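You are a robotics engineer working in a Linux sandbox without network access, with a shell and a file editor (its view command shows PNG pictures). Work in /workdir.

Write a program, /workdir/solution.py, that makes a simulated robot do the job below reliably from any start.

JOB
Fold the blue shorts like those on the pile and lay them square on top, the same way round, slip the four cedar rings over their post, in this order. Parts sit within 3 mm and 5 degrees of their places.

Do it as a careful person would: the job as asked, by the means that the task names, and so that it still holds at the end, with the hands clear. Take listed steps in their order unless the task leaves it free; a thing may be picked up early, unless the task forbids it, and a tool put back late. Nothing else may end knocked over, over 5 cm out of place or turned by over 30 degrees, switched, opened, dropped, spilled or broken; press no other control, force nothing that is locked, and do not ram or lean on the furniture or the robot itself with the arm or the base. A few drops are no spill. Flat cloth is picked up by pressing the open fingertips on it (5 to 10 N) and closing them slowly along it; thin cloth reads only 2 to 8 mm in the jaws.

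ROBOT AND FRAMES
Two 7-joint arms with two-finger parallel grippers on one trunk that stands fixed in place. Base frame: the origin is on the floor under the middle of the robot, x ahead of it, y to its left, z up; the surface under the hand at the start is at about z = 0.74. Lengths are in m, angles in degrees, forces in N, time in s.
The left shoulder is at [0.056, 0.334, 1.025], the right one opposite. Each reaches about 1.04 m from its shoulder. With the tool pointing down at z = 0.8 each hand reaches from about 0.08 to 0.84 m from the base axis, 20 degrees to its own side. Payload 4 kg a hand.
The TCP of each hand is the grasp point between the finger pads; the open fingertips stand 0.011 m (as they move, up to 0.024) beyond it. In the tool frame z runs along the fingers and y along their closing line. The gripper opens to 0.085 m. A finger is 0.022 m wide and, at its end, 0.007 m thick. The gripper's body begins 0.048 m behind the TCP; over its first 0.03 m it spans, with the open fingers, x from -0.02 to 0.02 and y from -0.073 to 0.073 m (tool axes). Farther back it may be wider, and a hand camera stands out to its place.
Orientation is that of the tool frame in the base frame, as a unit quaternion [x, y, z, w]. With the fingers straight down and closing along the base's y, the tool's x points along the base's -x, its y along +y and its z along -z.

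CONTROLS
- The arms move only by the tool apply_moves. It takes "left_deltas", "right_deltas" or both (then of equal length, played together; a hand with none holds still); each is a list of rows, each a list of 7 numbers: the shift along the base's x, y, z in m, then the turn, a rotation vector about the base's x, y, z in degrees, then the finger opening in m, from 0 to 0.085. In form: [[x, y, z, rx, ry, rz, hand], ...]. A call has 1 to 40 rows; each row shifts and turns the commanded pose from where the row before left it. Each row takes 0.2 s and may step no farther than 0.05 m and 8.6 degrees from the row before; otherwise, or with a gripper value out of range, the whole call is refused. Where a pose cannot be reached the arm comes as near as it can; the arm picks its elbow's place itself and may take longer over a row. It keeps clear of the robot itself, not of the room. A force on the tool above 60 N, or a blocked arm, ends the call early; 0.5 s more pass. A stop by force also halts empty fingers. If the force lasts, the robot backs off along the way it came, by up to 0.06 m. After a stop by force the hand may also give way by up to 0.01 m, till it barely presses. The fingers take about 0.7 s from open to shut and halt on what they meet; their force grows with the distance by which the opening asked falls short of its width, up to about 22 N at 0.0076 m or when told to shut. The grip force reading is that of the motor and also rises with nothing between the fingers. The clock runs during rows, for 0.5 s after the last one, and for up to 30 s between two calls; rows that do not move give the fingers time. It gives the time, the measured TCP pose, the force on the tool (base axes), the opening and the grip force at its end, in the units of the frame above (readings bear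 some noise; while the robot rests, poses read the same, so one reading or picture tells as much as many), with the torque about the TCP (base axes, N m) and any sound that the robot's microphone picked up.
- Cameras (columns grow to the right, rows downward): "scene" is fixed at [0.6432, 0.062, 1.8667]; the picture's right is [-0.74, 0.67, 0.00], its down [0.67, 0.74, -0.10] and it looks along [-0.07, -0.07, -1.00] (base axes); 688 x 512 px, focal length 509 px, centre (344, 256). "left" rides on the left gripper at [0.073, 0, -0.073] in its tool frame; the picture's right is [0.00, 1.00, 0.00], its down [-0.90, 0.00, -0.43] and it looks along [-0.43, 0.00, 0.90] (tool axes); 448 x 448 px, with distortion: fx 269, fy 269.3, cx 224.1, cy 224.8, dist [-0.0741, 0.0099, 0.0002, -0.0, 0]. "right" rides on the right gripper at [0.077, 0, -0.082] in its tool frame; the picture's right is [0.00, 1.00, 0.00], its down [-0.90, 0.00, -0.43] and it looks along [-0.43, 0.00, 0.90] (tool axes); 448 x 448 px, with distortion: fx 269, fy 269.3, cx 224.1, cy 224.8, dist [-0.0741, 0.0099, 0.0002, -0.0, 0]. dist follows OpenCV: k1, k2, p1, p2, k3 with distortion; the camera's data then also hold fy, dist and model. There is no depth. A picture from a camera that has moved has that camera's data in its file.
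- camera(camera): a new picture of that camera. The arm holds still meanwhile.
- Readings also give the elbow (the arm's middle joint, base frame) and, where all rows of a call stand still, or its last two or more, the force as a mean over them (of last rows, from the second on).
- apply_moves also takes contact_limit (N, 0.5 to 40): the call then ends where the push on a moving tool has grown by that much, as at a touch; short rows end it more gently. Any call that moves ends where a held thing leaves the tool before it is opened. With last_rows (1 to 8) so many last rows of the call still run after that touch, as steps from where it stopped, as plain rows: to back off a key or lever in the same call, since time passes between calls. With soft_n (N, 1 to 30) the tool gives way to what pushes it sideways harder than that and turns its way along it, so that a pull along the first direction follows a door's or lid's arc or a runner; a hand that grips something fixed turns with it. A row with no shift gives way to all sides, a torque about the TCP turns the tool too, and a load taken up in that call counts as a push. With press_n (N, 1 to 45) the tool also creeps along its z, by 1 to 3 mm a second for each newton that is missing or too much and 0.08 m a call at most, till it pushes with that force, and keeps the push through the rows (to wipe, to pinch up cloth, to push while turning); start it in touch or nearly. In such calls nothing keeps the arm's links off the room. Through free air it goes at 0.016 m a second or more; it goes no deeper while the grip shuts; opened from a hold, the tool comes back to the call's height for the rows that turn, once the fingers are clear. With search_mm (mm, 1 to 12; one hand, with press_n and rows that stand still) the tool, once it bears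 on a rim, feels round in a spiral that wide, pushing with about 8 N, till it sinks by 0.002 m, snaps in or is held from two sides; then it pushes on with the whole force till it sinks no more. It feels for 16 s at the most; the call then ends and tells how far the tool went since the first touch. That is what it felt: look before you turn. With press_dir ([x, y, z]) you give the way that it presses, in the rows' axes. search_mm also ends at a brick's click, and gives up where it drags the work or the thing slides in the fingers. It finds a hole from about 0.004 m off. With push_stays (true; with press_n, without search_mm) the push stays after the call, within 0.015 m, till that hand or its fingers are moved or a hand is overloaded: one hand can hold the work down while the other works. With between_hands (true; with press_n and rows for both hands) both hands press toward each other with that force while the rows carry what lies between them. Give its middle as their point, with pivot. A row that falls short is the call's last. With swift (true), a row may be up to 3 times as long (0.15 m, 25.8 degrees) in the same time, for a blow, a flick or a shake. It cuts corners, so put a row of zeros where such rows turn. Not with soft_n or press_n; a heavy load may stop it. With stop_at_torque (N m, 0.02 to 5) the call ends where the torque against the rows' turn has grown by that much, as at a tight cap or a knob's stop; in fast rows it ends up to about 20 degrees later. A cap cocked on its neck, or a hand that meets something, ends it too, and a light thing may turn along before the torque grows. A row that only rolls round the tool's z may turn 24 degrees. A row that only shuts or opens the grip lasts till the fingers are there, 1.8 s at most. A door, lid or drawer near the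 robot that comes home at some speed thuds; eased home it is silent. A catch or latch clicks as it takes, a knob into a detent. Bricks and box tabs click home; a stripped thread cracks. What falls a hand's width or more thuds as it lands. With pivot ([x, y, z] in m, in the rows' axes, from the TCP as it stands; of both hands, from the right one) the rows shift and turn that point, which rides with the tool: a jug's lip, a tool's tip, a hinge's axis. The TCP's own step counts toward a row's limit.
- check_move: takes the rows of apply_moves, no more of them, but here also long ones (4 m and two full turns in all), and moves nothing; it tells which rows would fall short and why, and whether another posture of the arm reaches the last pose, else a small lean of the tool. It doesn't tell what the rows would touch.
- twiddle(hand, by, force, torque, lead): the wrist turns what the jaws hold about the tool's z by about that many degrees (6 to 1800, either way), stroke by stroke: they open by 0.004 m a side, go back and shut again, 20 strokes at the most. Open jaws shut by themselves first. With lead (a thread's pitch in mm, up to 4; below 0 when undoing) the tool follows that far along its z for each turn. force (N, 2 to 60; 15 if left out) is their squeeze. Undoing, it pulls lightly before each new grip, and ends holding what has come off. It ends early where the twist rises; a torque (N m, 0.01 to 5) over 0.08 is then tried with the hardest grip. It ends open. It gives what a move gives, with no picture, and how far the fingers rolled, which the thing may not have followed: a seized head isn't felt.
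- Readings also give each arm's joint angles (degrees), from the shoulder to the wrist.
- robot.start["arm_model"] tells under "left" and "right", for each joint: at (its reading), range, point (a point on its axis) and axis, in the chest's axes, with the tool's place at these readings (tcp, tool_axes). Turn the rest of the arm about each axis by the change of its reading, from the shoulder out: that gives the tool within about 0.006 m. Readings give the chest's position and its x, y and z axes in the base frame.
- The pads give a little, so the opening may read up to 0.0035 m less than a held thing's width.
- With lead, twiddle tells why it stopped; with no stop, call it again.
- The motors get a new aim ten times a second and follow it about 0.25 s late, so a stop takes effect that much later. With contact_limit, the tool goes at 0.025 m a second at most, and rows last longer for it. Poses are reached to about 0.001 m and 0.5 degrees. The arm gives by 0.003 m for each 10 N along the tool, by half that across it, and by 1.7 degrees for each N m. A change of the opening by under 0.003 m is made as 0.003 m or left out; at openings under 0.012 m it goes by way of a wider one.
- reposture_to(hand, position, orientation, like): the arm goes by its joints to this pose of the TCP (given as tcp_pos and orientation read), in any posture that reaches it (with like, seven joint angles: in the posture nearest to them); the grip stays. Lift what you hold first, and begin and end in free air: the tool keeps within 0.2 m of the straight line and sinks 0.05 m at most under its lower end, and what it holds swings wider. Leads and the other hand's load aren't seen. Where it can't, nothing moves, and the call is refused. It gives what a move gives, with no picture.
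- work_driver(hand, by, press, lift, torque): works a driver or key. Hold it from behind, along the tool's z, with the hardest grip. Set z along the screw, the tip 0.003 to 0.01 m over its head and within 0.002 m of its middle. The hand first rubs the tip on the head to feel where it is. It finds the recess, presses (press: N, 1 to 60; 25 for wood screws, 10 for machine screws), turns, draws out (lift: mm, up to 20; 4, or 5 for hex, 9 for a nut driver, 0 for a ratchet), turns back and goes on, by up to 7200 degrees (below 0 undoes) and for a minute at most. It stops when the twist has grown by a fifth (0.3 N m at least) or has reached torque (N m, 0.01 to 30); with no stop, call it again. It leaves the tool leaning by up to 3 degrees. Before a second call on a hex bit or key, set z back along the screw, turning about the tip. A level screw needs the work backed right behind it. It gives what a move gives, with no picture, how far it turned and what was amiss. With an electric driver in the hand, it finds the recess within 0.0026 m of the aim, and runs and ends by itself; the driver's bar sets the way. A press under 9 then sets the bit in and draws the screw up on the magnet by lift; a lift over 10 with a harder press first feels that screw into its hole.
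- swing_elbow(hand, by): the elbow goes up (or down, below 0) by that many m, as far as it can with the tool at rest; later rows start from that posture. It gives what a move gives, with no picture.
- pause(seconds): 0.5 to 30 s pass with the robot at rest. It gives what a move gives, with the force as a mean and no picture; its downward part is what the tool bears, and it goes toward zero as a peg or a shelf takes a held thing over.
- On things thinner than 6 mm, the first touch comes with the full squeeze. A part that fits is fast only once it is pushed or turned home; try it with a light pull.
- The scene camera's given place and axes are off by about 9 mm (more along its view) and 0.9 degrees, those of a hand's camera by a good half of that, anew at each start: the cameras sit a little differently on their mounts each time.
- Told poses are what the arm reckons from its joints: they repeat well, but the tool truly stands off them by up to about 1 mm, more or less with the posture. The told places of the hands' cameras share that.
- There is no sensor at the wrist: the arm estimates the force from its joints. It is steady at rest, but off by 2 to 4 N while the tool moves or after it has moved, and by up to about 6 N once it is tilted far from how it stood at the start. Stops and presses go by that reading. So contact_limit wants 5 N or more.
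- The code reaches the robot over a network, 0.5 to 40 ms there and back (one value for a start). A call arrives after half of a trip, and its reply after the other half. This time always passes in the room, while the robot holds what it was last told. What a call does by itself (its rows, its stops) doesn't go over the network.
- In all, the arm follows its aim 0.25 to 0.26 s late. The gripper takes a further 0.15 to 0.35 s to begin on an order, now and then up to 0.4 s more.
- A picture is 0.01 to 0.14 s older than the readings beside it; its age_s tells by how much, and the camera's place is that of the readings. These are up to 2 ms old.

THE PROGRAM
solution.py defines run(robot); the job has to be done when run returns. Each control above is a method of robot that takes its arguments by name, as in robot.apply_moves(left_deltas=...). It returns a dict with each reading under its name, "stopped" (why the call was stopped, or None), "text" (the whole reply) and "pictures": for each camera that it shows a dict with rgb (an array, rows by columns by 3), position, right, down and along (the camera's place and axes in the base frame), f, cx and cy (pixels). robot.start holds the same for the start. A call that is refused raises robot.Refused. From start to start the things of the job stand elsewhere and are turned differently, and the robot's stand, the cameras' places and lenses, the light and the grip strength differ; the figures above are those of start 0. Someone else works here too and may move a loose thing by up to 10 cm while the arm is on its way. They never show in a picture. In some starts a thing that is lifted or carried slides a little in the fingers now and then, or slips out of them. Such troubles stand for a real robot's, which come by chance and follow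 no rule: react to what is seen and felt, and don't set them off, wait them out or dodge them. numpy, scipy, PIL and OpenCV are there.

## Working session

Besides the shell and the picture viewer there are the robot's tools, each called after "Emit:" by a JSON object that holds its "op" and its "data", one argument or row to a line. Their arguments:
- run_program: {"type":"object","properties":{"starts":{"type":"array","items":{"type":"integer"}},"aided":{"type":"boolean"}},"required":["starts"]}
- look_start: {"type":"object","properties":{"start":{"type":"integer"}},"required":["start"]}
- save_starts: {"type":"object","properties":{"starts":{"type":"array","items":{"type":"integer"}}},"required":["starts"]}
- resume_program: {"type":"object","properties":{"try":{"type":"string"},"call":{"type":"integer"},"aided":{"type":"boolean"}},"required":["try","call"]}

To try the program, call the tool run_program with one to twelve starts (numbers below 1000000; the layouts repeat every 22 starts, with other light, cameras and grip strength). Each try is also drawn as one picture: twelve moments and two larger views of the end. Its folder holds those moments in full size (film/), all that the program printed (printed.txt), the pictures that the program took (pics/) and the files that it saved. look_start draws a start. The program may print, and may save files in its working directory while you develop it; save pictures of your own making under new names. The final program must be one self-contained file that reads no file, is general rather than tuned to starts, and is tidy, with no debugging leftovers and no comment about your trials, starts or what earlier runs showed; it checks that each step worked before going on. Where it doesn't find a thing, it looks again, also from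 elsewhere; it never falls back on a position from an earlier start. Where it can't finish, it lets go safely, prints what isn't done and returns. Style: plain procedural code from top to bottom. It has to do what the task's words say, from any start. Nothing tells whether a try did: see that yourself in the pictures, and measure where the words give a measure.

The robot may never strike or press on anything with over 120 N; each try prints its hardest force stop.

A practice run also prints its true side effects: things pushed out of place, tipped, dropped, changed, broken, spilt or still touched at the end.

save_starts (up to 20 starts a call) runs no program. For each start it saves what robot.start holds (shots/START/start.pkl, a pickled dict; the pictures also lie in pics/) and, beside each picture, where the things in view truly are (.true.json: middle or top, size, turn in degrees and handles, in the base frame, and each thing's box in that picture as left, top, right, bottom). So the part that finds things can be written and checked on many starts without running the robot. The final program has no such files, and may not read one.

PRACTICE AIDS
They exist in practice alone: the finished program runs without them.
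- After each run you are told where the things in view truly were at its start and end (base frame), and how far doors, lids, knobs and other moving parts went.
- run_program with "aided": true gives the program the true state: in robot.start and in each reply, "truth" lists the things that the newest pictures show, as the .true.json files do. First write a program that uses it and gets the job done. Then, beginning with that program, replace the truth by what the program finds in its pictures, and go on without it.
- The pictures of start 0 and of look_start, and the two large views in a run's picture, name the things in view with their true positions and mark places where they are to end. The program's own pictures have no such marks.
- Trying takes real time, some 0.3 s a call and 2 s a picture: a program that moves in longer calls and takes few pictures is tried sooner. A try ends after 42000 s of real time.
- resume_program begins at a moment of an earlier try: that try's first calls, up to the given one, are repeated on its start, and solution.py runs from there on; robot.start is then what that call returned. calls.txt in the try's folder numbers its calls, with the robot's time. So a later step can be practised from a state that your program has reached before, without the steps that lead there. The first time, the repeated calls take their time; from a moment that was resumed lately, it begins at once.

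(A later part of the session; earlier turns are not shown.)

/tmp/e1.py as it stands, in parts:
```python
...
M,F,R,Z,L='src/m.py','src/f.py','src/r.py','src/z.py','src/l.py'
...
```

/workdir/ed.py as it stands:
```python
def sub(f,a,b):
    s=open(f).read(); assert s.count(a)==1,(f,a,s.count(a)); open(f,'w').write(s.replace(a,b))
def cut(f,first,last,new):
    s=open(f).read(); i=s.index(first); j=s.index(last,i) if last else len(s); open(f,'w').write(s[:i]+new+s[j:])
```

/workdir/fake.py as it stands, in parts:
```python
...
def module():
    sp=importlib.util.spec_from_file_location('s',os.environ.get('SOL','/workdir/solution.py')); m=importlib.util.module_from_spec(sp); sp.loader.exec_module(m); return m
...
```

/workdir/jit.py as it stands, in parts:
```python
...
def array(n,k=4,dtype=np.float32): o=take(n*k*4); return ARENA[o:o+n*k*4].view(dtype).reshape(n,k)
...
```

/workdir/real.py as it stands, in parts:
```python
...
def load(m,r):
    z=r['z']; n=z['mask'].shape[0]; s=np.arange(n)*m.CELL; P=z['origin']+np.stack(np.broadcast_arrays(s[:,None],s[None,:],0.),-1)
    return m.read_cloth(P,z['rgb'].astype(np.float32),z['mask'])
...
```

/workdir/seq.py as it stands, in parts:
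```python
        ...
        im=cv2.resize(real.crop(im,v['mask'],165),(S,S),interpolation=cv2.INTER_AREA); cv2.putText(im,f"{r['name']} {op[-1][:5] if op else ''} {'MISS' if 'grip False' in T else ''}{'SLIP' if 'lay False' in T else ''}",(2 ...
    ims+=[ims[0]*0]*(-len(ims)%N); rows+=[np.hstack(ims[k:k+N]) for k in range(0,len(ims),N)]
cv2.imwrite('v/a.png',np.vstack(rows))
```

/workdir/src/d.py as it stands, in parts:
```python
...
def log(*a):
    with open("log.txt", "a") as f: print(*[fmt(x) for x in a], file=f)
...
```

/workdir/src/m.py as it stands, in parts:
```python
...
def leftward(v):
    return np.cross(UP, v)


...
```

View /workdir/v/a.png

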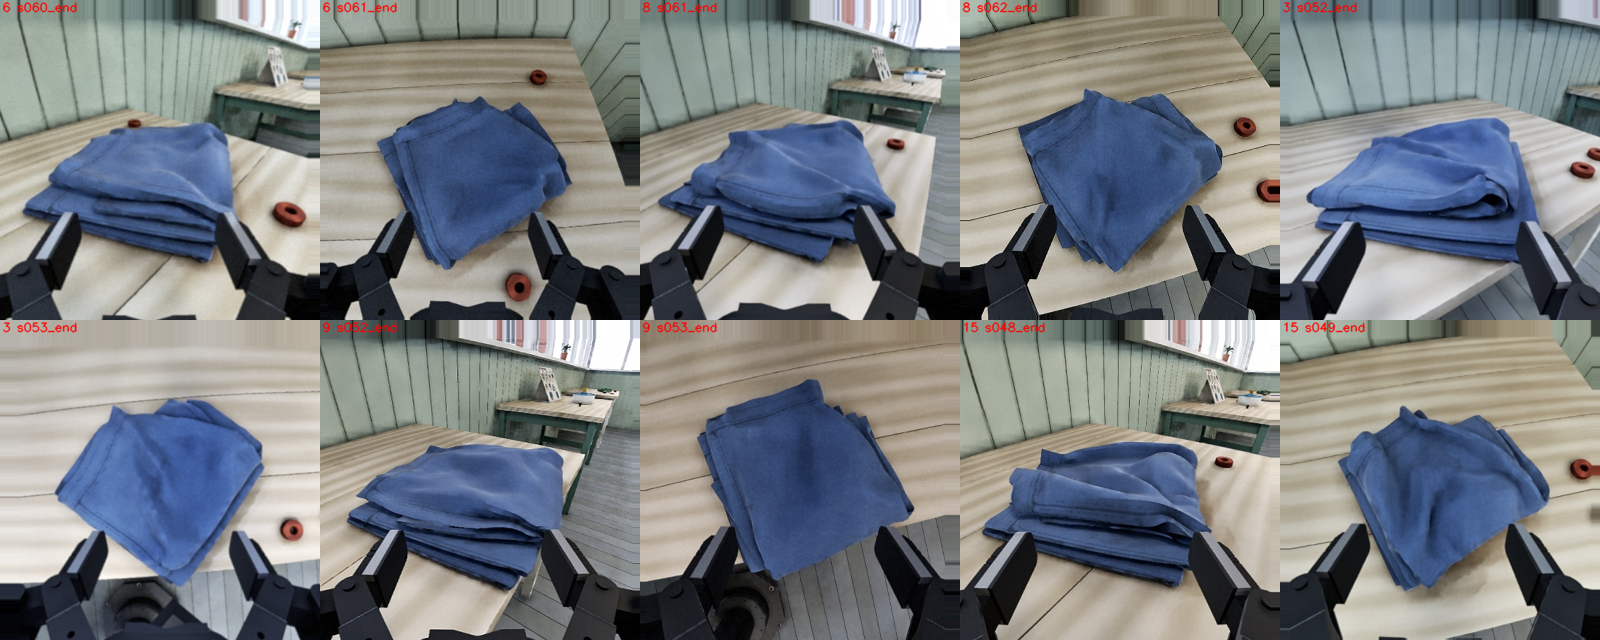

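```bash
cd /workdir && cat > pk.py <<'E'
# packets on the pile: true corners in the pile's frame, and the top view
import sys,re,glob,pickle,cv2,numpy as np
from fake import module
m=module(); ims=[]; S=int(sys.argv[2])
for st in sys.argv[3:]:
    d=f'runs/{sys.argv[1]}_start{st}'; L=open(d+'/log.txt').read().split('\n')
    for i,l in enumerate(L):
        if l.startswith('TRUTH'):
            T=eval(l[6:]); o,a=[np.array(eval(x)) for x in re.findall(r'\[.*?\]',L[i+1])]; loc=lambda p:(np.round([(np.array(p)-o)@a,-(np.array(p)-o)@m.leftward(a),p[2]-.772],3)*1000).astype(int).tolist()
            var=[x for x in L[:i] if x.startswith('VARIANT')][-1:]
            print(st,var,'corners',[loc(p) for p in T['corners']],'own',[loc(p) for p in T['own_corners']],'neck',loc(T['neck']),'c',loc(T['centre']),'top',round(T['top_z']-.772,3),{k:v for k,v in T.items() if k not in('name','corners','own_corners','neck','centre','top_z','box')})
            k=int(re.match(r'VIEW (\d+)',[x for x in L[:i] if x.startswith('VIEW')][-1])[1]); z=np.load(f'{d}/v{k:02d}.npz'); 
            u,v=np.meshgrid(np.linspace(.33,-.07,S),np.linspace(-.055,.345,S),indexing='ij'); P=o+u[...,None]*a-v[...,None]*m.leftward(a); q=((P-z['origin'])[...,:2]/m.CELL).astype(np.float32)
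            im=cv2.remap(z['rgb'][...,::-1].copy(),q[...,1],q[...,0],cv2.INTER_CUBIC); im=cv2.convertScaleAbs(im,alpha=1.5)
            px=lambda u,v:(int((v+.055)/.4*S),int((.33-u)/.4*S))
            cv2.polylines(im,[np.int32([px(*p) for p in m.PILE])],True,(0,255,255),1)
            for p in T['corners']: x=loc(p); cv2.circle(im,px(x[0]/1e3,x[1]/1e3),3,(255,0,255),-1)
            for j,p in enumerate(T['own_corners']+[T['neck']]): x=loc(p); cv2.circle(im,px(x[0]/1e3,x[1]/1e3),3,[(0,255,0),(0,0,255),(255,255,255)][j//2],-1)
            cv2.putText(im,st,(2,11),0,.4,(0,0,255),1,cv2.LINE_AA); ims.append(im)
N=1600//S; ims+=[ims[0]*0]*(-len(ims)%N); cv2.imwrite('v/a.png',np.vstack([np.hstack(ims[k:k+N]) for k in range(0,len(ims),N)]))
E
python3 pk.py 023 320 6 8 3 9 15; python3 - <<'E'
import json,glob
for f in glob.glob('/workdir/shots/3/*.true.json')+glob.glob('/workdir/shots/*/pics/*scene*.true.json')[:6]:
    for t in json.load(open(f)) if isinstance(json.load(open(f)),list) else json.load(open(f)).get('things',[]):
        if 'folded' in t['name']: print(f,t)
E
```

```text
6 ["VARIANT [0.04, 0.055, 0.05, 'brush', 0]"] corners [[-17, 17, 11], [-8, 274, 9], [189, 299, 7], [253, 38, 5]] own [[180, 257, 18], [188, 286, 2], [227, 232, 3], [256, 182, 7]] neck [250, 66, 20] c [107, 141, 13] top 0.049 {'lies_open': 0.3}
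8 ["VARIANT [0.03, 0.045, 0.05, 'brush', 0]"] corners [[-21, 13, 14], [7, 282, 14], [180, 283, 3], [261, 23, 14]] own [[190, 257, 4], [163, 268, 5], [256, 186, 13], [240, 168, 1]] neck [262, 28, 6] c [109, 130, 14] top 0.048 {'lies_open': 0.3}
3 ["VARIANT [0.04, 0.055, 0.062, 'sweep', 0]"] corners [[41, 8, 26], [30, 291, 15], [292, 198, 12], [282, 4, 7]] own [[217, 270, -1], [177, 275, 2], [291, 199, 2], [289, 147, -6]] neck [287, 26, 13] c [141, 133, 13] top 0.055 {'lies_open': 0.31}
9 ["VARIANT [0.04, 0.055, 0.062, 'sweep', 0]"] corners [[-25, 41, 9], [-5, 305, 3], [259, 237, 11], [283, 26, 1]] own [[146, 288, 13], [208, 239, 6], [263, 184, 2], [260, 226, 26]] neck [272, 47, 4] c [113, 147, 14] top 0.051 {'lies_open': 0.32}
15 ["VARIANT [0.04, 0.055, 0.05, 'brush', 0]"] corners [[-5, 19, 8], [-16, 265, 8], [197, 284, 1], [243, 24, 11]] own [[200, 273, 4], [137, 293, 13], [268, 150, 41], [256, 174, 16]] neck [234, 31, 22] c [113, 134, 14] top 0.049 {'lies_open': 0.29}
/workdir/shots/64/pics/000_scene.true.json {'name': 'folded shorts', 'centre': [0.405, -0.814, 0.764], 'size': [0.317, 0.278, 0.016], 'yaw': -135.0, 'tilt': 0, 'foot_top_z': [0.756, 0.772], 'box': [266, 1, 446, 145]}
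/workdir/shots/64/pics/000_scene.true.json {'name': 'folded shorts', 'centre': [0.399, -0.808, 0.748], 'size': [0.317, 0.278, 0.016], 'yaw': -138.0, 'tilt': 0, 'foot_top_z': [0.737, 0.758], 'box': [262, 53, 442, 151]}
/workdir/shots/8/pics/000_scene.true.json {'name': 'folded shorts', 'centre': [0.734, -0.452, 0.764], 'size': [0.317, 0.278, 0.016], 'yaw': -80.0, 'tilt': 0, 'foot_top_z': [0.756, 0.772], 'box': [24, 351, 198, 512]}
/workdir/shots/8/pics/000_scene.true.json {'name': 'folded shorts', 'centre': [0.728, -0.448, 0.748], 'size': [0.317, 0.278, 0.016], 'yaw': -83.0, 'tilt': 0, 'foot_top_z': [0.737, 0.758], 'box': [55, 356, 201, 512]}
```

View /workdir/v/a.png

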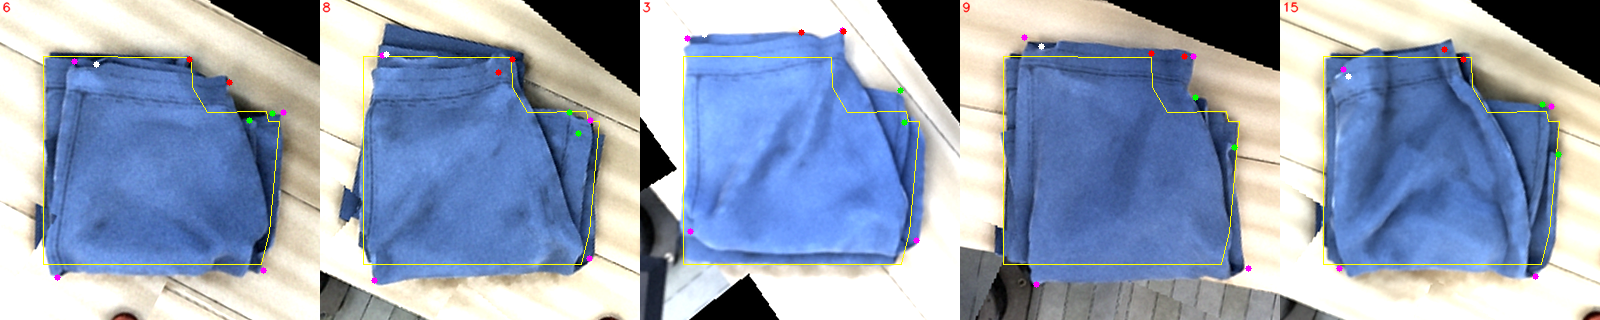

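```bash
cd /workdir && python3 - <<'E'
import pickle,cv2,numpy as np,glob
ims=[]
for st in (6,8,9,3):
    f=sorted(glob.glob(f'runs/023_start{st}/s*_end.pkl'))[0]; d=pickle.load(open(f,'rb')); p=d['pic']; im=np.ascontiguousarray(p['rgb'][...,::-1]); T=[t for t in d['truth'] if t['name']=='blue shorts'][0]
    b=T['box']; c=((b[0]+b[2])/2,(b[1]+b[3])/2); print(b)
    ims.append(cv2.resize(cv2.convertScaleAbs(cv2.getRectSubPix(im,(260,140),c),alpha=1.35),(780,420),interpolation=cv2.INTER_CUBIC))
cv2.imwrite('v/a.png',np.vstack([np.hstack(ims[:2]),np.hstack(ims[2:])]))
E
ls runs/023_start6 runs/023_start6/film
```

```text
runs/023_start6:
calls.txt
film
film.png
log.txt
pics
printed.txt
s001.pkl
s002.pkl
s003.pkl
s004.pkl
s005.pkl
s006.pkl
s007.pkl
s008.pkl
s009.pkl
s010.pkl
s011.pkl
s012.pkl
s013.pkl
s014.pkl
s015.pkl
s016.pkl
s017.pkl
s018.pkl
s019.pkl
s020.pkl
s021.pkl
s022.pkl
s023.pkl
s024.pkl
s025.pkl
s026.pkl
s027.pkl
s028.pkl
s029.pkl
s030.pkl
s031.pkl
s032.pkl
s033.pkl
s034.pkl
s035.pkl
s036.pkl
s037.pkl
s038.pkl
s039.pkl
s040.pkl
s041.pkl
s042.pkl
s043.pkl
s044.pkl
s045.pkl
s046.pkl
s047.pkl
s048.pkl
s049_carry.pkl
s050_carry.pkl
s051_carry.pkl
s052_carry.pkl
s053_carry.pkl
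s054_carry.pkl
s055_carry.pkl
s056_carry.pkl
s057_carry.pkl
s058.pkl
s059.pkl
s060_end.pkl
s061_end.pkl
s062.pkl
s063.pkl
s064.pkl
s065.pkl
s066.pkl
s067.pkl
solution.py
v01.npz
v02.npz
v03.npz
v04.npz
v05.npz
v06.npz
v07.npz
v08.npz
v09.npz
v10.npz
v11.npz
v12.npz
v13.npz
v14.npz
world.pkl

runs/023_start6/film:
00_0s.png
01_30s.png
02_62s.png
03_93s.png
04_145s.png
05_184s.png
06_234s.png
07_298s.png
08_372s.png
09_470s.png
10_543s.png
11_634s.pngTraceback (most recent call last):
  File "<stdin>", line 5, in <module>
KeyError: 'box'
```

View /workdir/v/a.png

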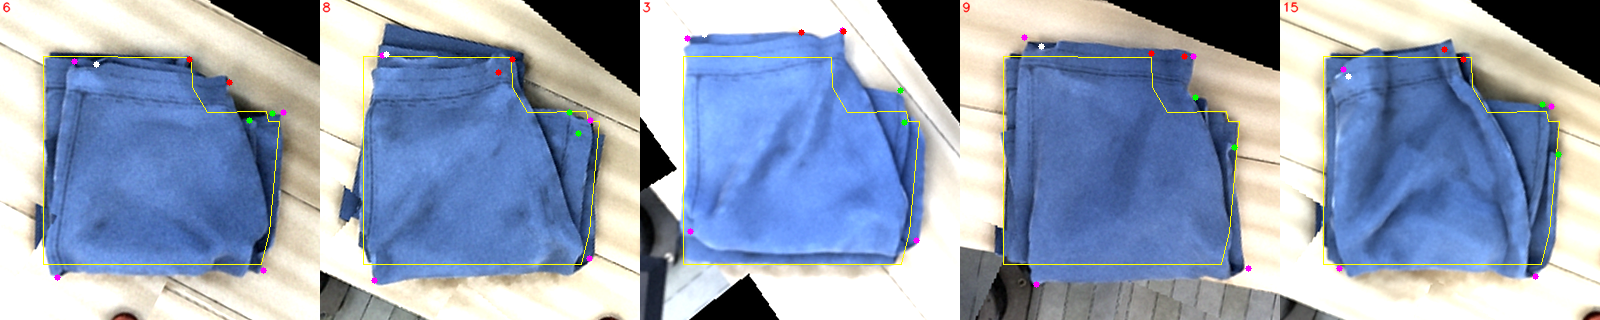

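```bash
cd /workdir && python3 - <<'E'
import pickle,cv2,numpy as np,glob
ims=[]
for st in (6,8,9,3):
    f=sorted(glob.glob(f'runs/023_start{st}/s*_end.pkl'))[0]; d=pickle.load(open(f,'rb')); p=d['pic']; im=np.ascontiguousarray(p['rgb'][...,::-1]); T=[t for t in d['truth'] if t['name']=='blue shorts'][0]
    q=(np.array(T['centre'])-p['position'])@np.array([p['right'],p['down'],p['along']]).T; c=(p['cx']+p['f']*q[0]/q[2],p['cy']+p['f']*q[1]/q[2]+10)
    ims.append(cv2.resize(cv2.convertScaleAbs(cv2.getRectSubPix(im,(260,140),c),alpha=1.35),(780,420),interpolation=cv2.INTER_CUBIC))
cv2.imwrite('v/a.png',np.vstack([np.hstack(ims[:2]),np.hstack(ims[2:])]))
E
```

```text
(no output)
```

View /workdir/v/a.png

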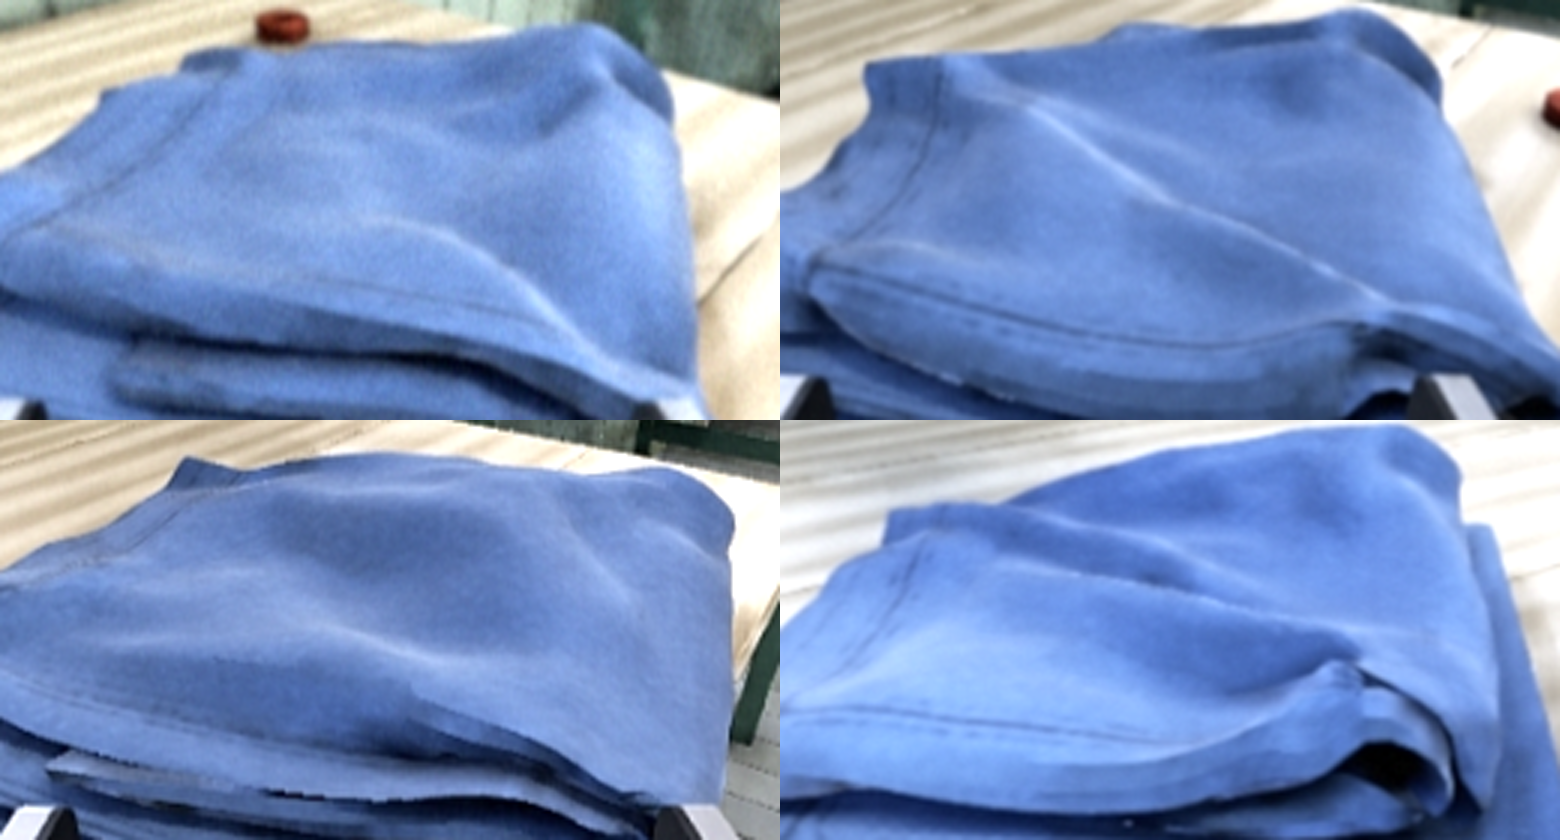

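```bash
cd /workdir && python3 seq.py 023 200 8 0:4:11 1:4:11 4:4:12 11:4:11 12:4:11
```

```text
(no output)
```

View /workdir/v/a.png

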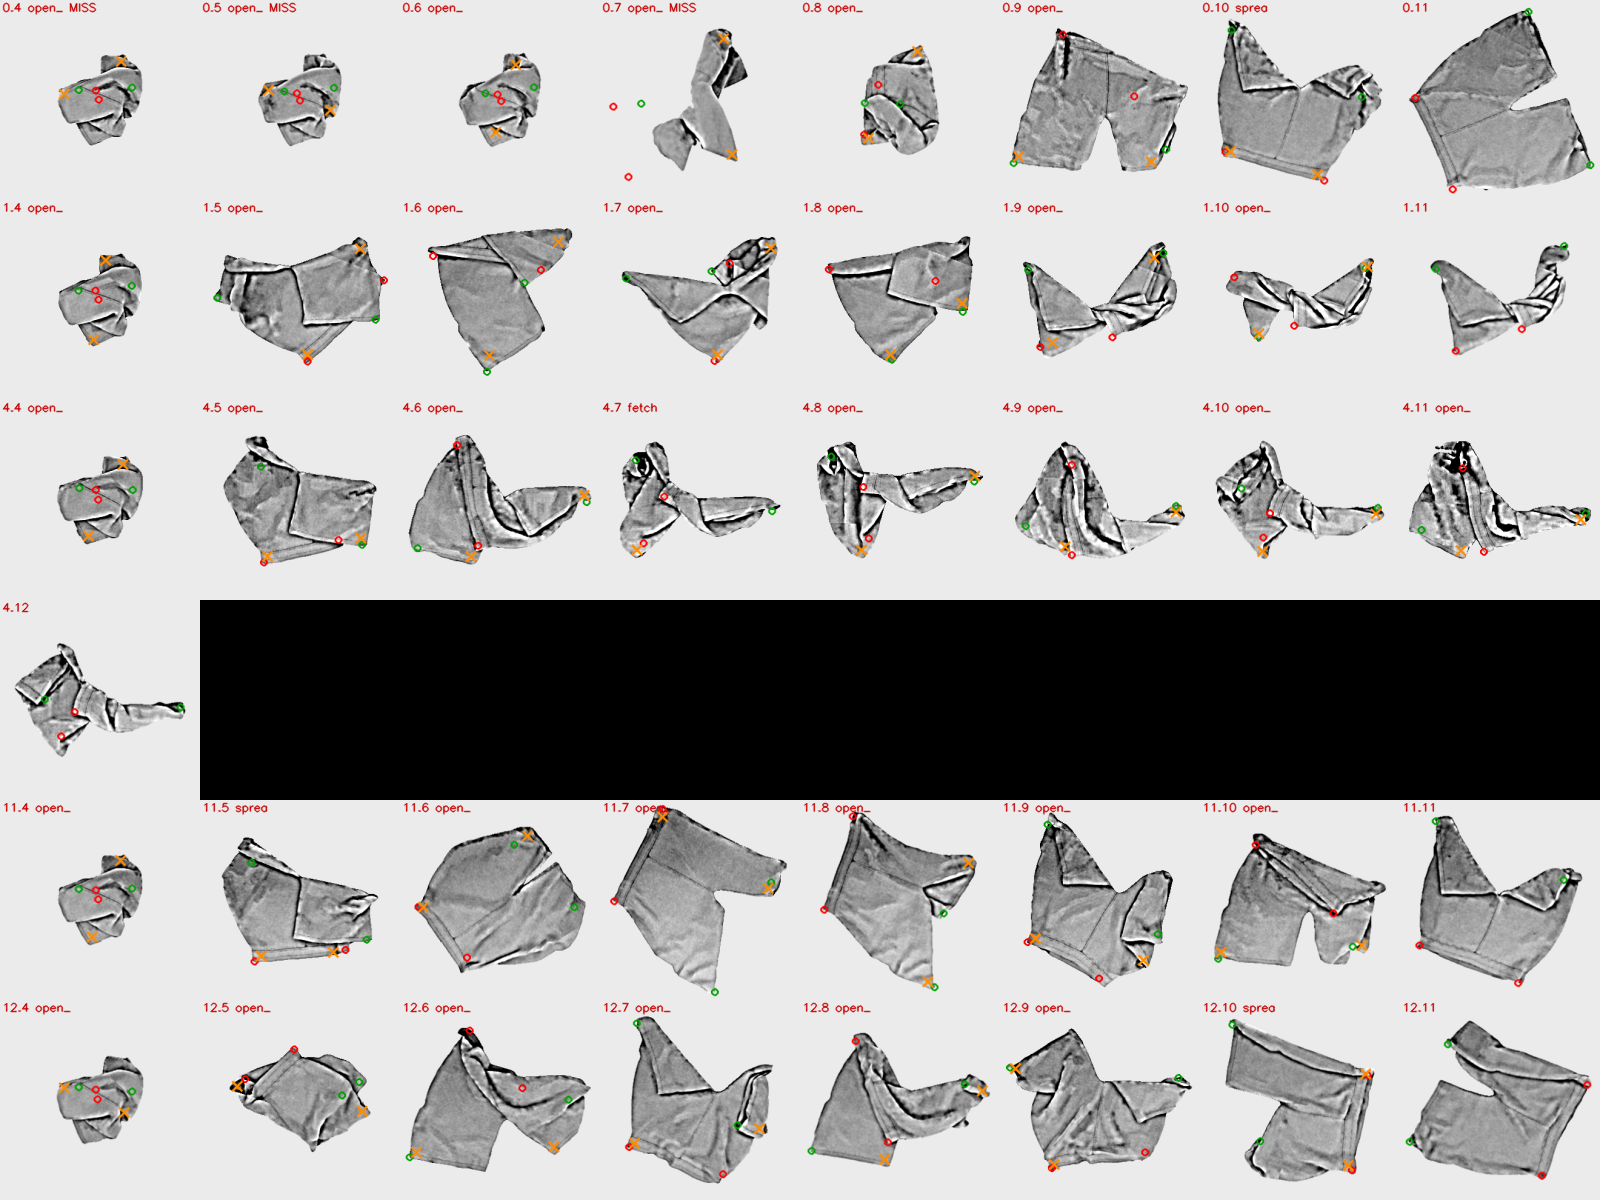

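```bash
cd /workdir && python3 seq.py 023 200 8 3:8:11 9:4:8 6:4:9 8:4:12 15:4:7 17:4:12 20:5:16 && python3 - <<'E'
import cv2,numpy as np
im=cv2.imread('/workdir/v/a.png'); T=[im[r:r+200,c:c+200] for r in range(0,im.shape[0],200) for c in range(0,1600,200)]; T=[t for t in T if t.any()]; T+=[T[0]*0]*(-len(T)%8)
cv2.imwrite('/workdir/v/a.png',np.vstack([np.hstack(T[k:k+8]) for k in range(0,len(T),8)]))
E
python3 - <<'E'
from ed import *
sub('/workdir/seq.py',"    ims+=[ims[0]*0]*(-len(ims)%N); rows+=[np.hstack(ims[k:k+N]) for k in range(0,len(ims),N)]\ncv2.imwrite('v/a.png',np.vstack(rows))","    rows+=ims\nrows+=[rows[0]*0]*(-len(rows)%N); cv2.imwrite('v/a.png',np.vstack([np.hstack(rows[k:k+N]) for k in range(0,len(rows),N)]))")
E
```

```text
(no output)
```

View /workdir/v/a.png

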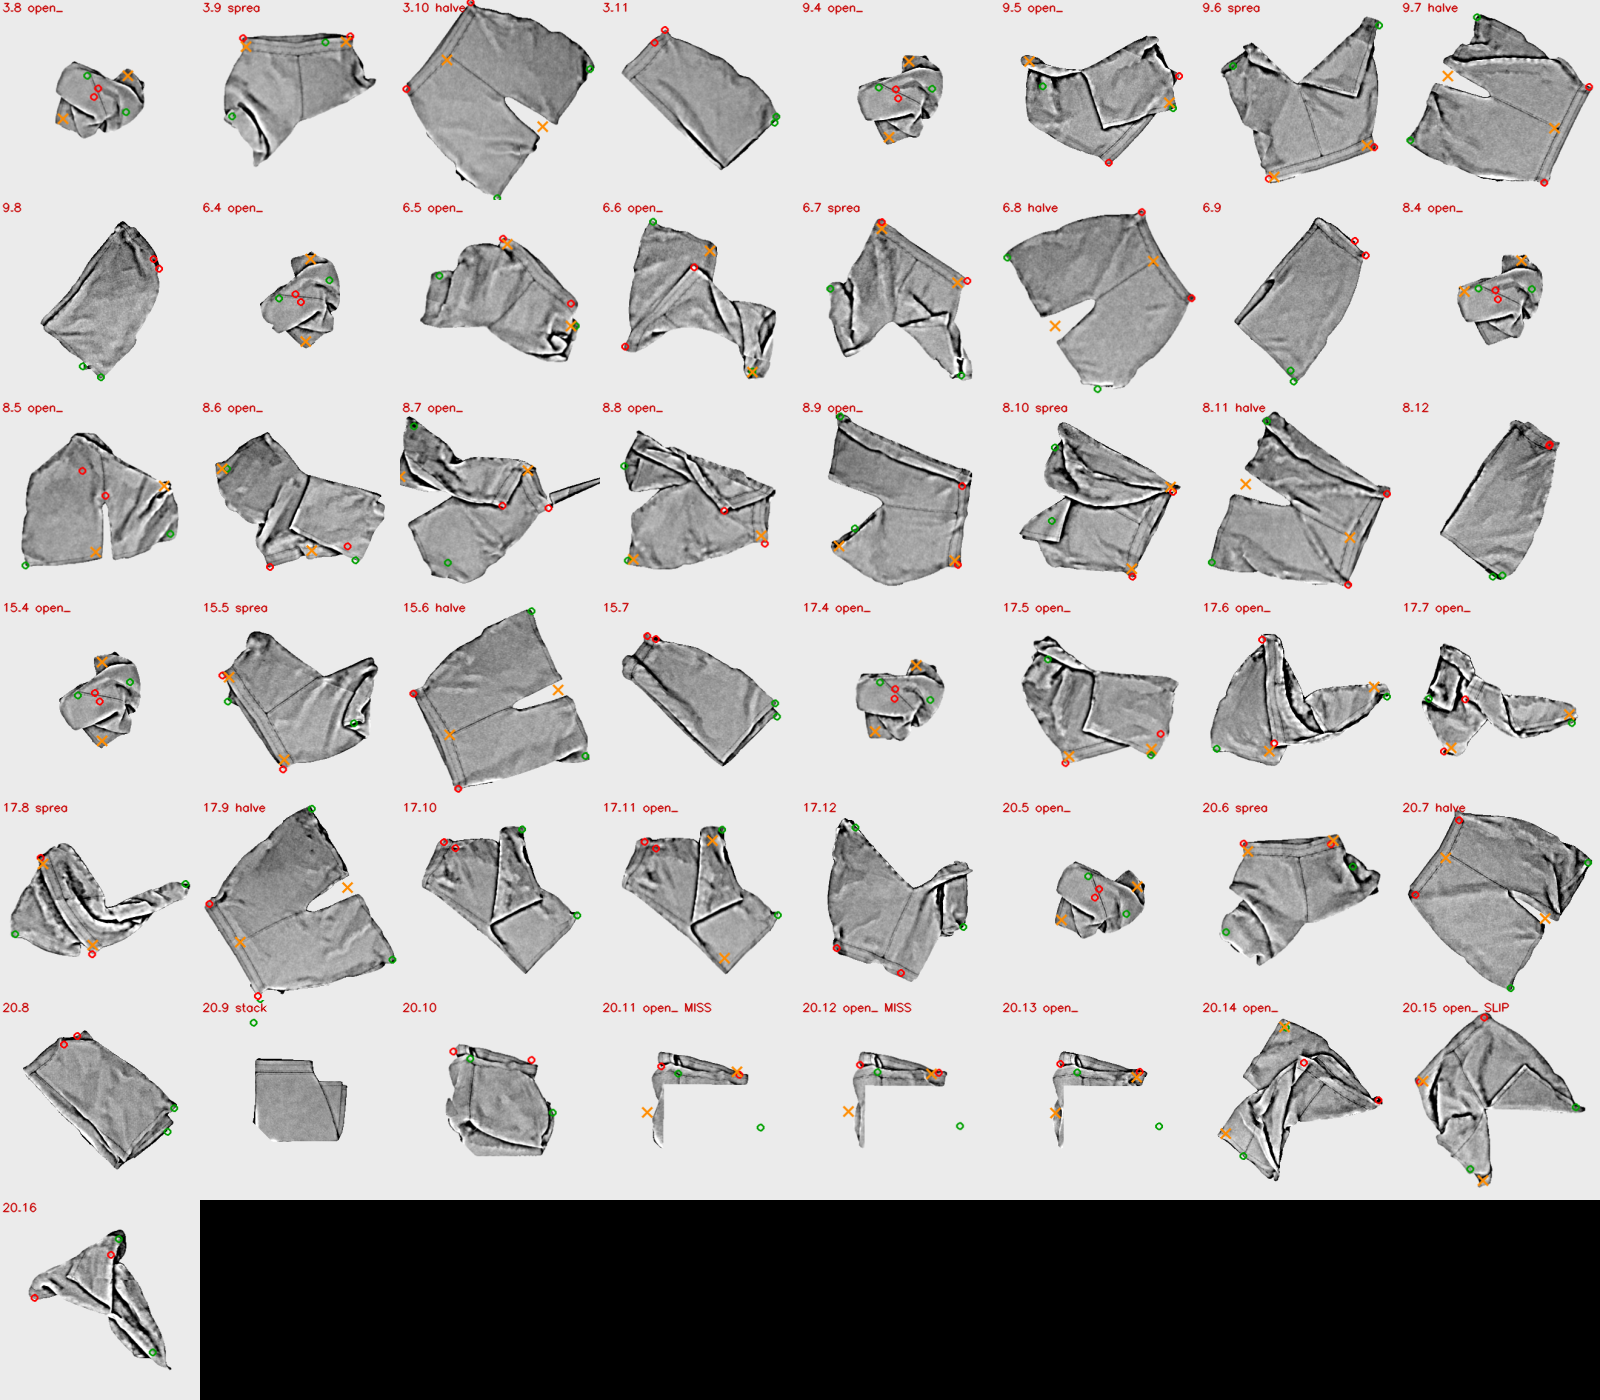

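```bash
cd /workdir && cat src/c.py
```

```text
# ---------------------------------------------------------------- seeing the cloth

def sample(view, name, points):
    cells = np.atleast_2d((points[..., :2] - view["points"][0, 0, :2]) / CELL).astype(np.float32)
    return cv2.remap(view[name].astype(np.float32), cells[..., 1], cells[..., 0], cv2.INTER_LINEAR,
                     borderMode=cv2.BORDER_REPLICATE).reshape(points.shape[:-1])


def evenly(points, step):
    """Evenly spaced points round a closed line."""
    points = np.vstack([points, points[:1]])
    run = np.r_[0, np.cumsum(np.linalg.norm(np.diff(points, axis=0), axis=1))]
    return np.stack([np.interp(np.arange(0, run[-1], step), run, column) for column in points.T], 1)


def read_cloth(points, rgb, part):
    """What later steps want to know of a piece of cloth; its edge runs anticlockwise."""
    contour = max(cv2.findContours(part.astype(np.uint8), cv2.RETR_EXTERNAL, cv2.CHAIN_APPROX_NONE)[0], key=len)
    mask = cv2.fillPoly(np.zeros(part.shape, np.uint8), [contour], 1)
    edge = gaussian_filter1d(points[contour[:, 0, 1], contour[:, 0, 0]], 1, axis=0, mode="wrap")
    edge = edge if np.cross(edge, np.roll(edge, -1, 0))[:, 2].sum() > 0 else edge[::-1]
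    distance = cv2.distanceTransform(1 - mask, cv2.DIST_L2, 5) - cv2.distanceTransform(mask, cv2.DIST_L2, 5)
    return dict(points=points, rgb=rgb, mask=mask, edge=evenly(edge, CELL), middle=points[mask > 0].mean(0),
                area=mask.sum() * CELL ** 2, distance=cv2.GaussianBlur(distance, (0, 0), 1) * CELL,
                shade=np.log(cv2.GaussianBlur(rgb.sum(-1), (0, 0), 0.5) + 20))


def look(centre, height=0.55, thickness=0.005, pile=False):
    """The cloth near a point, pieced together from as many pictures as it needs. The pile is left out unless asked for."""
    points = grid(at(centre, TABLE + thickness), 0.6, CELL)
    rgb, known, cloth = np.zeros(points.shape, np.float32), np.zeros(points.shape[:2], bool), np.zeros(points.shape[:2], bool)
    target = centre
    for attempt in range(5):
        picture = glance(nearest(target), at(target, TABLE), height)
        colour, seen = colours(picture, points)
        fresh = seen & ~known
        found = blue(colour) & blue(colours(picture, at(points, TABLE + 0.002))[0]) & (off_table(points, -0.03) == 0)
        if not pile:
            eye, _ = mounted(picture)
            behind = points + (eye - points) * (PILE_HEIGHT - thickness) / (eye[2] - TABLE - thickness)
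            found &= (on_pile(points, 0.012) == 0) & (on_pile(behind, 0.012) == 0)
        overlap = seen & found & cloth
        colour *= np.median(rgb[overlap] / (colour[overlap] + 1), axis=0) if overlap.sum() > 200 else 1
        rgb[fresh], cloth[fresh], known = colour[fresh], found[fresh], known | seen
        parts = blobs(opened(cloth, 0.04 if pile else 0.004, CELL), 0.008 / CELL ** 2)
        if not parts:
            return None
        part = parts[0]
        if pile:
            core = min(parts, key=lambda part: span(points[part], centre).min())
            part = opened(cloth, 0.004, CELL) & (cv2.dilate(core.astype(np.uint8), disk(0.02, CELL)) > 0)
        unseen = blobs((cv2.dilate(part.astype(np.uint8), disk(0.006, CELL)) > 0) & ~known, 20)
        if not unseen:
            break
        target = points[unseen[0]].mean(0)
    return read_cloth(points, rgb, part)


def placed(shape, origin, ahead):
    shape = np.asarray(shape)
    return origin + shape[..., :1] * ahead - shape[..., 1:] * leftward(ahead)


def fit_shape(view, shape, headings):
    """Where an outline fits the cloth best: its origin, its direction, and how far the two edges lie apart at most."""
    rim = evenly(shape, 0.004)

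    def misfit(pose):
        return np.hypot(sample(view, "distance", placed(rim, at(pose), way(pose[2]))), 0.003).sum()

    fits = []
    for angle in headings:
        pose = at(view["middle"] - placed(rim, 0, way(angle)).mean(0), angle)
        simplex = pose + np.vstack([np.zeros(3), np.diag([0.015, 0.015, 8])])
        fits.append(minimize(misfit, pose, method="Nelder-Mead", options=dict(initial_simplex=simplex, xatol=0.02, fatol=1e-4)))
    pose = min(fits, key=lambda fit: fit.fun).x
    origin, ahead = at(pose, TABLE), way(pose[2])
    apart = span(view["edge"][::3, None], placed(rim, origin, ahead))
    return origin, ahead, max(apart.min(0).max(), apart.min(1).max())


def bends(edge, reach):
    """How sharply the edge turns at each point: above zero at corners, below in notches."""
    n = int(reach / CELL)
    before, after = edge - np.roll(edge, n, 0), np.roll(edge, -n, 0) - edge
    return np.degrees(np.arctan2(np.cross(before, after)[:, 2], dot(before, after)))


def inwards(edge):
    return unit(leftward(np.roll(edge, -12, 0) - np.roll(edge, 12, 0)))


def leave(view, start, direction):
    """Where a line from a point on the cloth leaves it."""
    line = start + np.arange(0, 0.6, 0.001)[:, None] * direction
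    return line[np.argmax(sample(view, "distance", line) > 0)]


def stitching(view, points, across, width=0.005, depth=0.05):
    """How much each point looks like part of a thin dark line, with cloth equally bright on both sides."""
    middle = sample(view, "shade", points)
    a, b = (sample(view, "shade", points + side * width * across) for side in (1, -1))
    return np.clip((np.minimum(a, b) - middle - 0.1 * abs(a - b)) / depth, -0.3, 1) * (np.maximum(a, b) - middle < 0.38)


def best_path(gain):
    """The rows and columns of the smooth path down a table of gains that has the greatest sum, and that sum."""
    total, came = np.zeros(gain.shape), np.zeros(gain.shape, int)
    for k in range(1, len(gain)):
        options = [0 * total[k], np.roll(total[k - 1], 1) - 0.4, total[k - 1], np.roll(total[k - 1], -1) - 0.4]
        came[k], total[k] = np.argmax(options, 0), np.max(options, 0) + gain[k]
    path = [np.unravel_index(total.argmax(), total.shape)]
    while came[path[-1]]:
        path.append((path[-1][0] - 1, (path[-1][1] + came[path[-1]] - 2) % gain.shape[1]))
    return tuple(np.transpose(path[::-1])), total.max()


def find_band(view):
    """Points along the waistband's seam, with the band on their left: a faint line runs 24 mm out, and an edge 40 mm out."""
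    best, steps = (4, None), np.arange(-0.38, 0.38, CELL)
    for along in way(np.arange(0, 360, 15)):
        points = view["middle"] + steps[:, None, None] * along + steps[:, None] * leftward(along)
        inside, shade = sample(view, "distance", points) < -0.001, sample(view, "shade", points)
        seam, faint = (cv2.blur(stitching(view, points, leftward(along), *size) * inside, (1, 5)) for size in ((0.01, 0.08), (0.006, 0.03)))
        step = np.clip(abs(np.roll(shade, 2, 1) - np.roll(shade, -2, 1)) / 0.12 - 0.7, 0, 1)
        faint, edge, broken = (np.roll(cv2.dilate(cv2.blur(sign, (1, 5)), np.ones((1, wide))), -out, 1)
                               for sign, wide, out in ((faint, 3, 12), (step, 5, 20), (step, 5, 9)))
        gain = seam * (0.3 + 0.35 * edge + 0.35 * faint) + 0.15 * (edge + faint) - 0.4 * broken - 0.38
        path, total = best_path((gain - ~(inside & np.roll(inside, -14, 1)))[::2])
        best = max(best, (total, points[::2][path]), key=lambda found: found[0])
    return None if best[1] is None else gaussian_filter1d(best[1], 2, axis=0, mode="nearest")


def find_middle_seam(view, band, along):
    """Where the middle seam meets the band (an index) and its direction, or None."""
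    starts, options = np.stack([band, band + CELL * along], 1).reshape(-1, 1, 3), []
    for angle in np.arange(-111, -68, 1.5):
        down = way(heading(along) + angle).repeat(2, 0)[:, None]
        lines = starts + np.arange(0.012, 0.14, CELL)[:, None] * down
        beside = np.ptp([sample(view, "shade", lines + offset * leftward(down)) for offset in (-0.013, -0.007, 0.007, 0.013)], axis=0)
        scores = (stitching(view, lines, leftward(down), 0.006, 0.04) * np.clip(2.3 - beside / 0.08, 0, 1)).mean(1)
        options.append((scores.max(), scores.argmax() // 2, down[scores.argmax(), 0]))
    score, k, down = max(options, key=lambda option: option[0])
    return (k, down) if score > 0.38 else None


def find_corners(view):
    """The corners of the outline: point, way inward, and how likely (up to 1) it is a flat, sewn corner, not a fold or a twist."""
    edge = view["edge"]
    sharp = gaussian_filter1d(bends(edge, 0.025), 2, mode="wrap")
    peaks = (sharp > 35) & (sharp >= np.max([np.roll(sharp, k) for k in range(-15, 16)], 0)) & (on_pile(edge, 0.03) == 0)
    smooth = gaussian_filter1d(edge, 3, axis=0, mode="wrap")
    inward = unit(leftward(np.roll(smooth, -5, 0) - np.roll(smooth, 5, 0)))[:, None]
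    line = stitching(view, smooth[:, None] + np.arange(0.013, 0.029, 0.001)[:, None] * inward, inward)
    hem = gaussian_filter1d(line, 8, axis=0, mode="wrap").max(1)
    sewn = np.clip((np.maximum(np.roll(hem, 18), np.roll(hem, -18)) - 0.1) / 0.2, 0, 1) * (sharp > 50)
    sewn -= np.clip((bends(edge, 0.08) - 128) / 15, 0, 1.5)
    return [(edge[k], inwards(edge)[k], sewn[k]) for k in (np.flatnonzero(peaks) if peaks.sum() > 2 else range(0, len(edge), 60))]


def find_waist(view, corners):
    """The visible waistband, its middle seam, and those of its ends that lie at the outline. Or None.

    Each end is a point to pinch and the direction to close along. The band is whole if neither end is folded away.
    """
    band = find_band(view)
    if band is None or len(band) < 22:
        return None
    along = unit(gaussian_filter1d(np.gradient(band, axis=0), 8, axis=0))
    run, seam, ends = np.r_[0, np.cumsum(span(band[1:], band[:-1]))], find_middle_seam(view, band, along), []
    for k, inner, sense in ((0, 8, -1), (-1, -9, 1)):
        direction, out = sense * along[inner], leftward(along[inner])
        room = WAIST / 2 - abs(run[k] - run[seam[0]]) if seam else WAIST - run[-1]
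        options = []
        for point, inward, _ in corners:
            beyond, aside = (point - band[k]) @ direction, (point - band[k]) @ out - 0.04
            if -0.035 < beyond < min(room + 0.045, 0.15 if seam else 0.08) and abs(aside) < 0.04 + 0.35 * over(beyond, 0) and inward @ direction < 0.3:
                options.append((min(beyond, room) - 1.5 * abs(aside), point + 0.028 * inward, inward))
        beyond = (leave(view, band[inner] + 0.024 * out, direction) - band[k]) @ direction
        if beyond < 0.05:
            options.append((beyond + 0.01, band[k] + (beyond - 0.023) * direction + 0.021 * out, direction))
        if options:
            ends.append(max(options, key=lambda option: option[0])[1:])
    middle = band[seam[0]] if seam else np.mean([point for point, _ in ends] or band, 0)
    whole = len(ends) == 2 and all(0.122 < span(point, middle) < 0.2 for point, _ in ends)
    return dict(band=band, ends=ends, whole=whole, seam=seam and (middle, seam[1]))


def roughness(view, a, b):
    """How much the cloth is creased or missing along a straight line."""
    line = np.linspace(a, b, int(span(a, b) / CELL))[8:-8]
    shade, outside = gaussian_filter1d(sample(view, "shade", line), 1.5), sample(view, "distance", line) > -0.004
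    return np.minimum(over(abs(np.diff(shade)), 0.012), 0.04)[~outside[1:]].sum() + 0.012 * outside.sum()


def find_legs(view, middle, down):
    """The inner corners of both hems, left and right of the middle seam, if the legs lie flat. Or None."""
    edge = view["edge"]
    along, across = (edge - middle) @ down, (edge - middle) @ leftward(down)
    crotch = np.argmin(along + 2 * abs(across) + (along < 0.2))
    if along[crotch] > LENGTH - 0.03 or abs(across[crotch]) > 0.07:
        return None
    found = []
    for side in (1, -1):
        run = (crotch + side * np.arange(130)) % len(edge)
        corner = run[np.argmax(along[run] - side * across[run])]
        hem = unit(edge[(corner + side * 50) % len(edge)] - edge[corner])
        if not LENGTH - 0.05 < along[corner] < LENGTH + 0.03 or hem @ leftward(down) * side < 0.8:
            return None
        found.append(edge[corner])
    apart = found[0] - found[1]
    return found if apart @ leftward(down) < 0.14 and abs(apart @ down) < 0.035 else None
```

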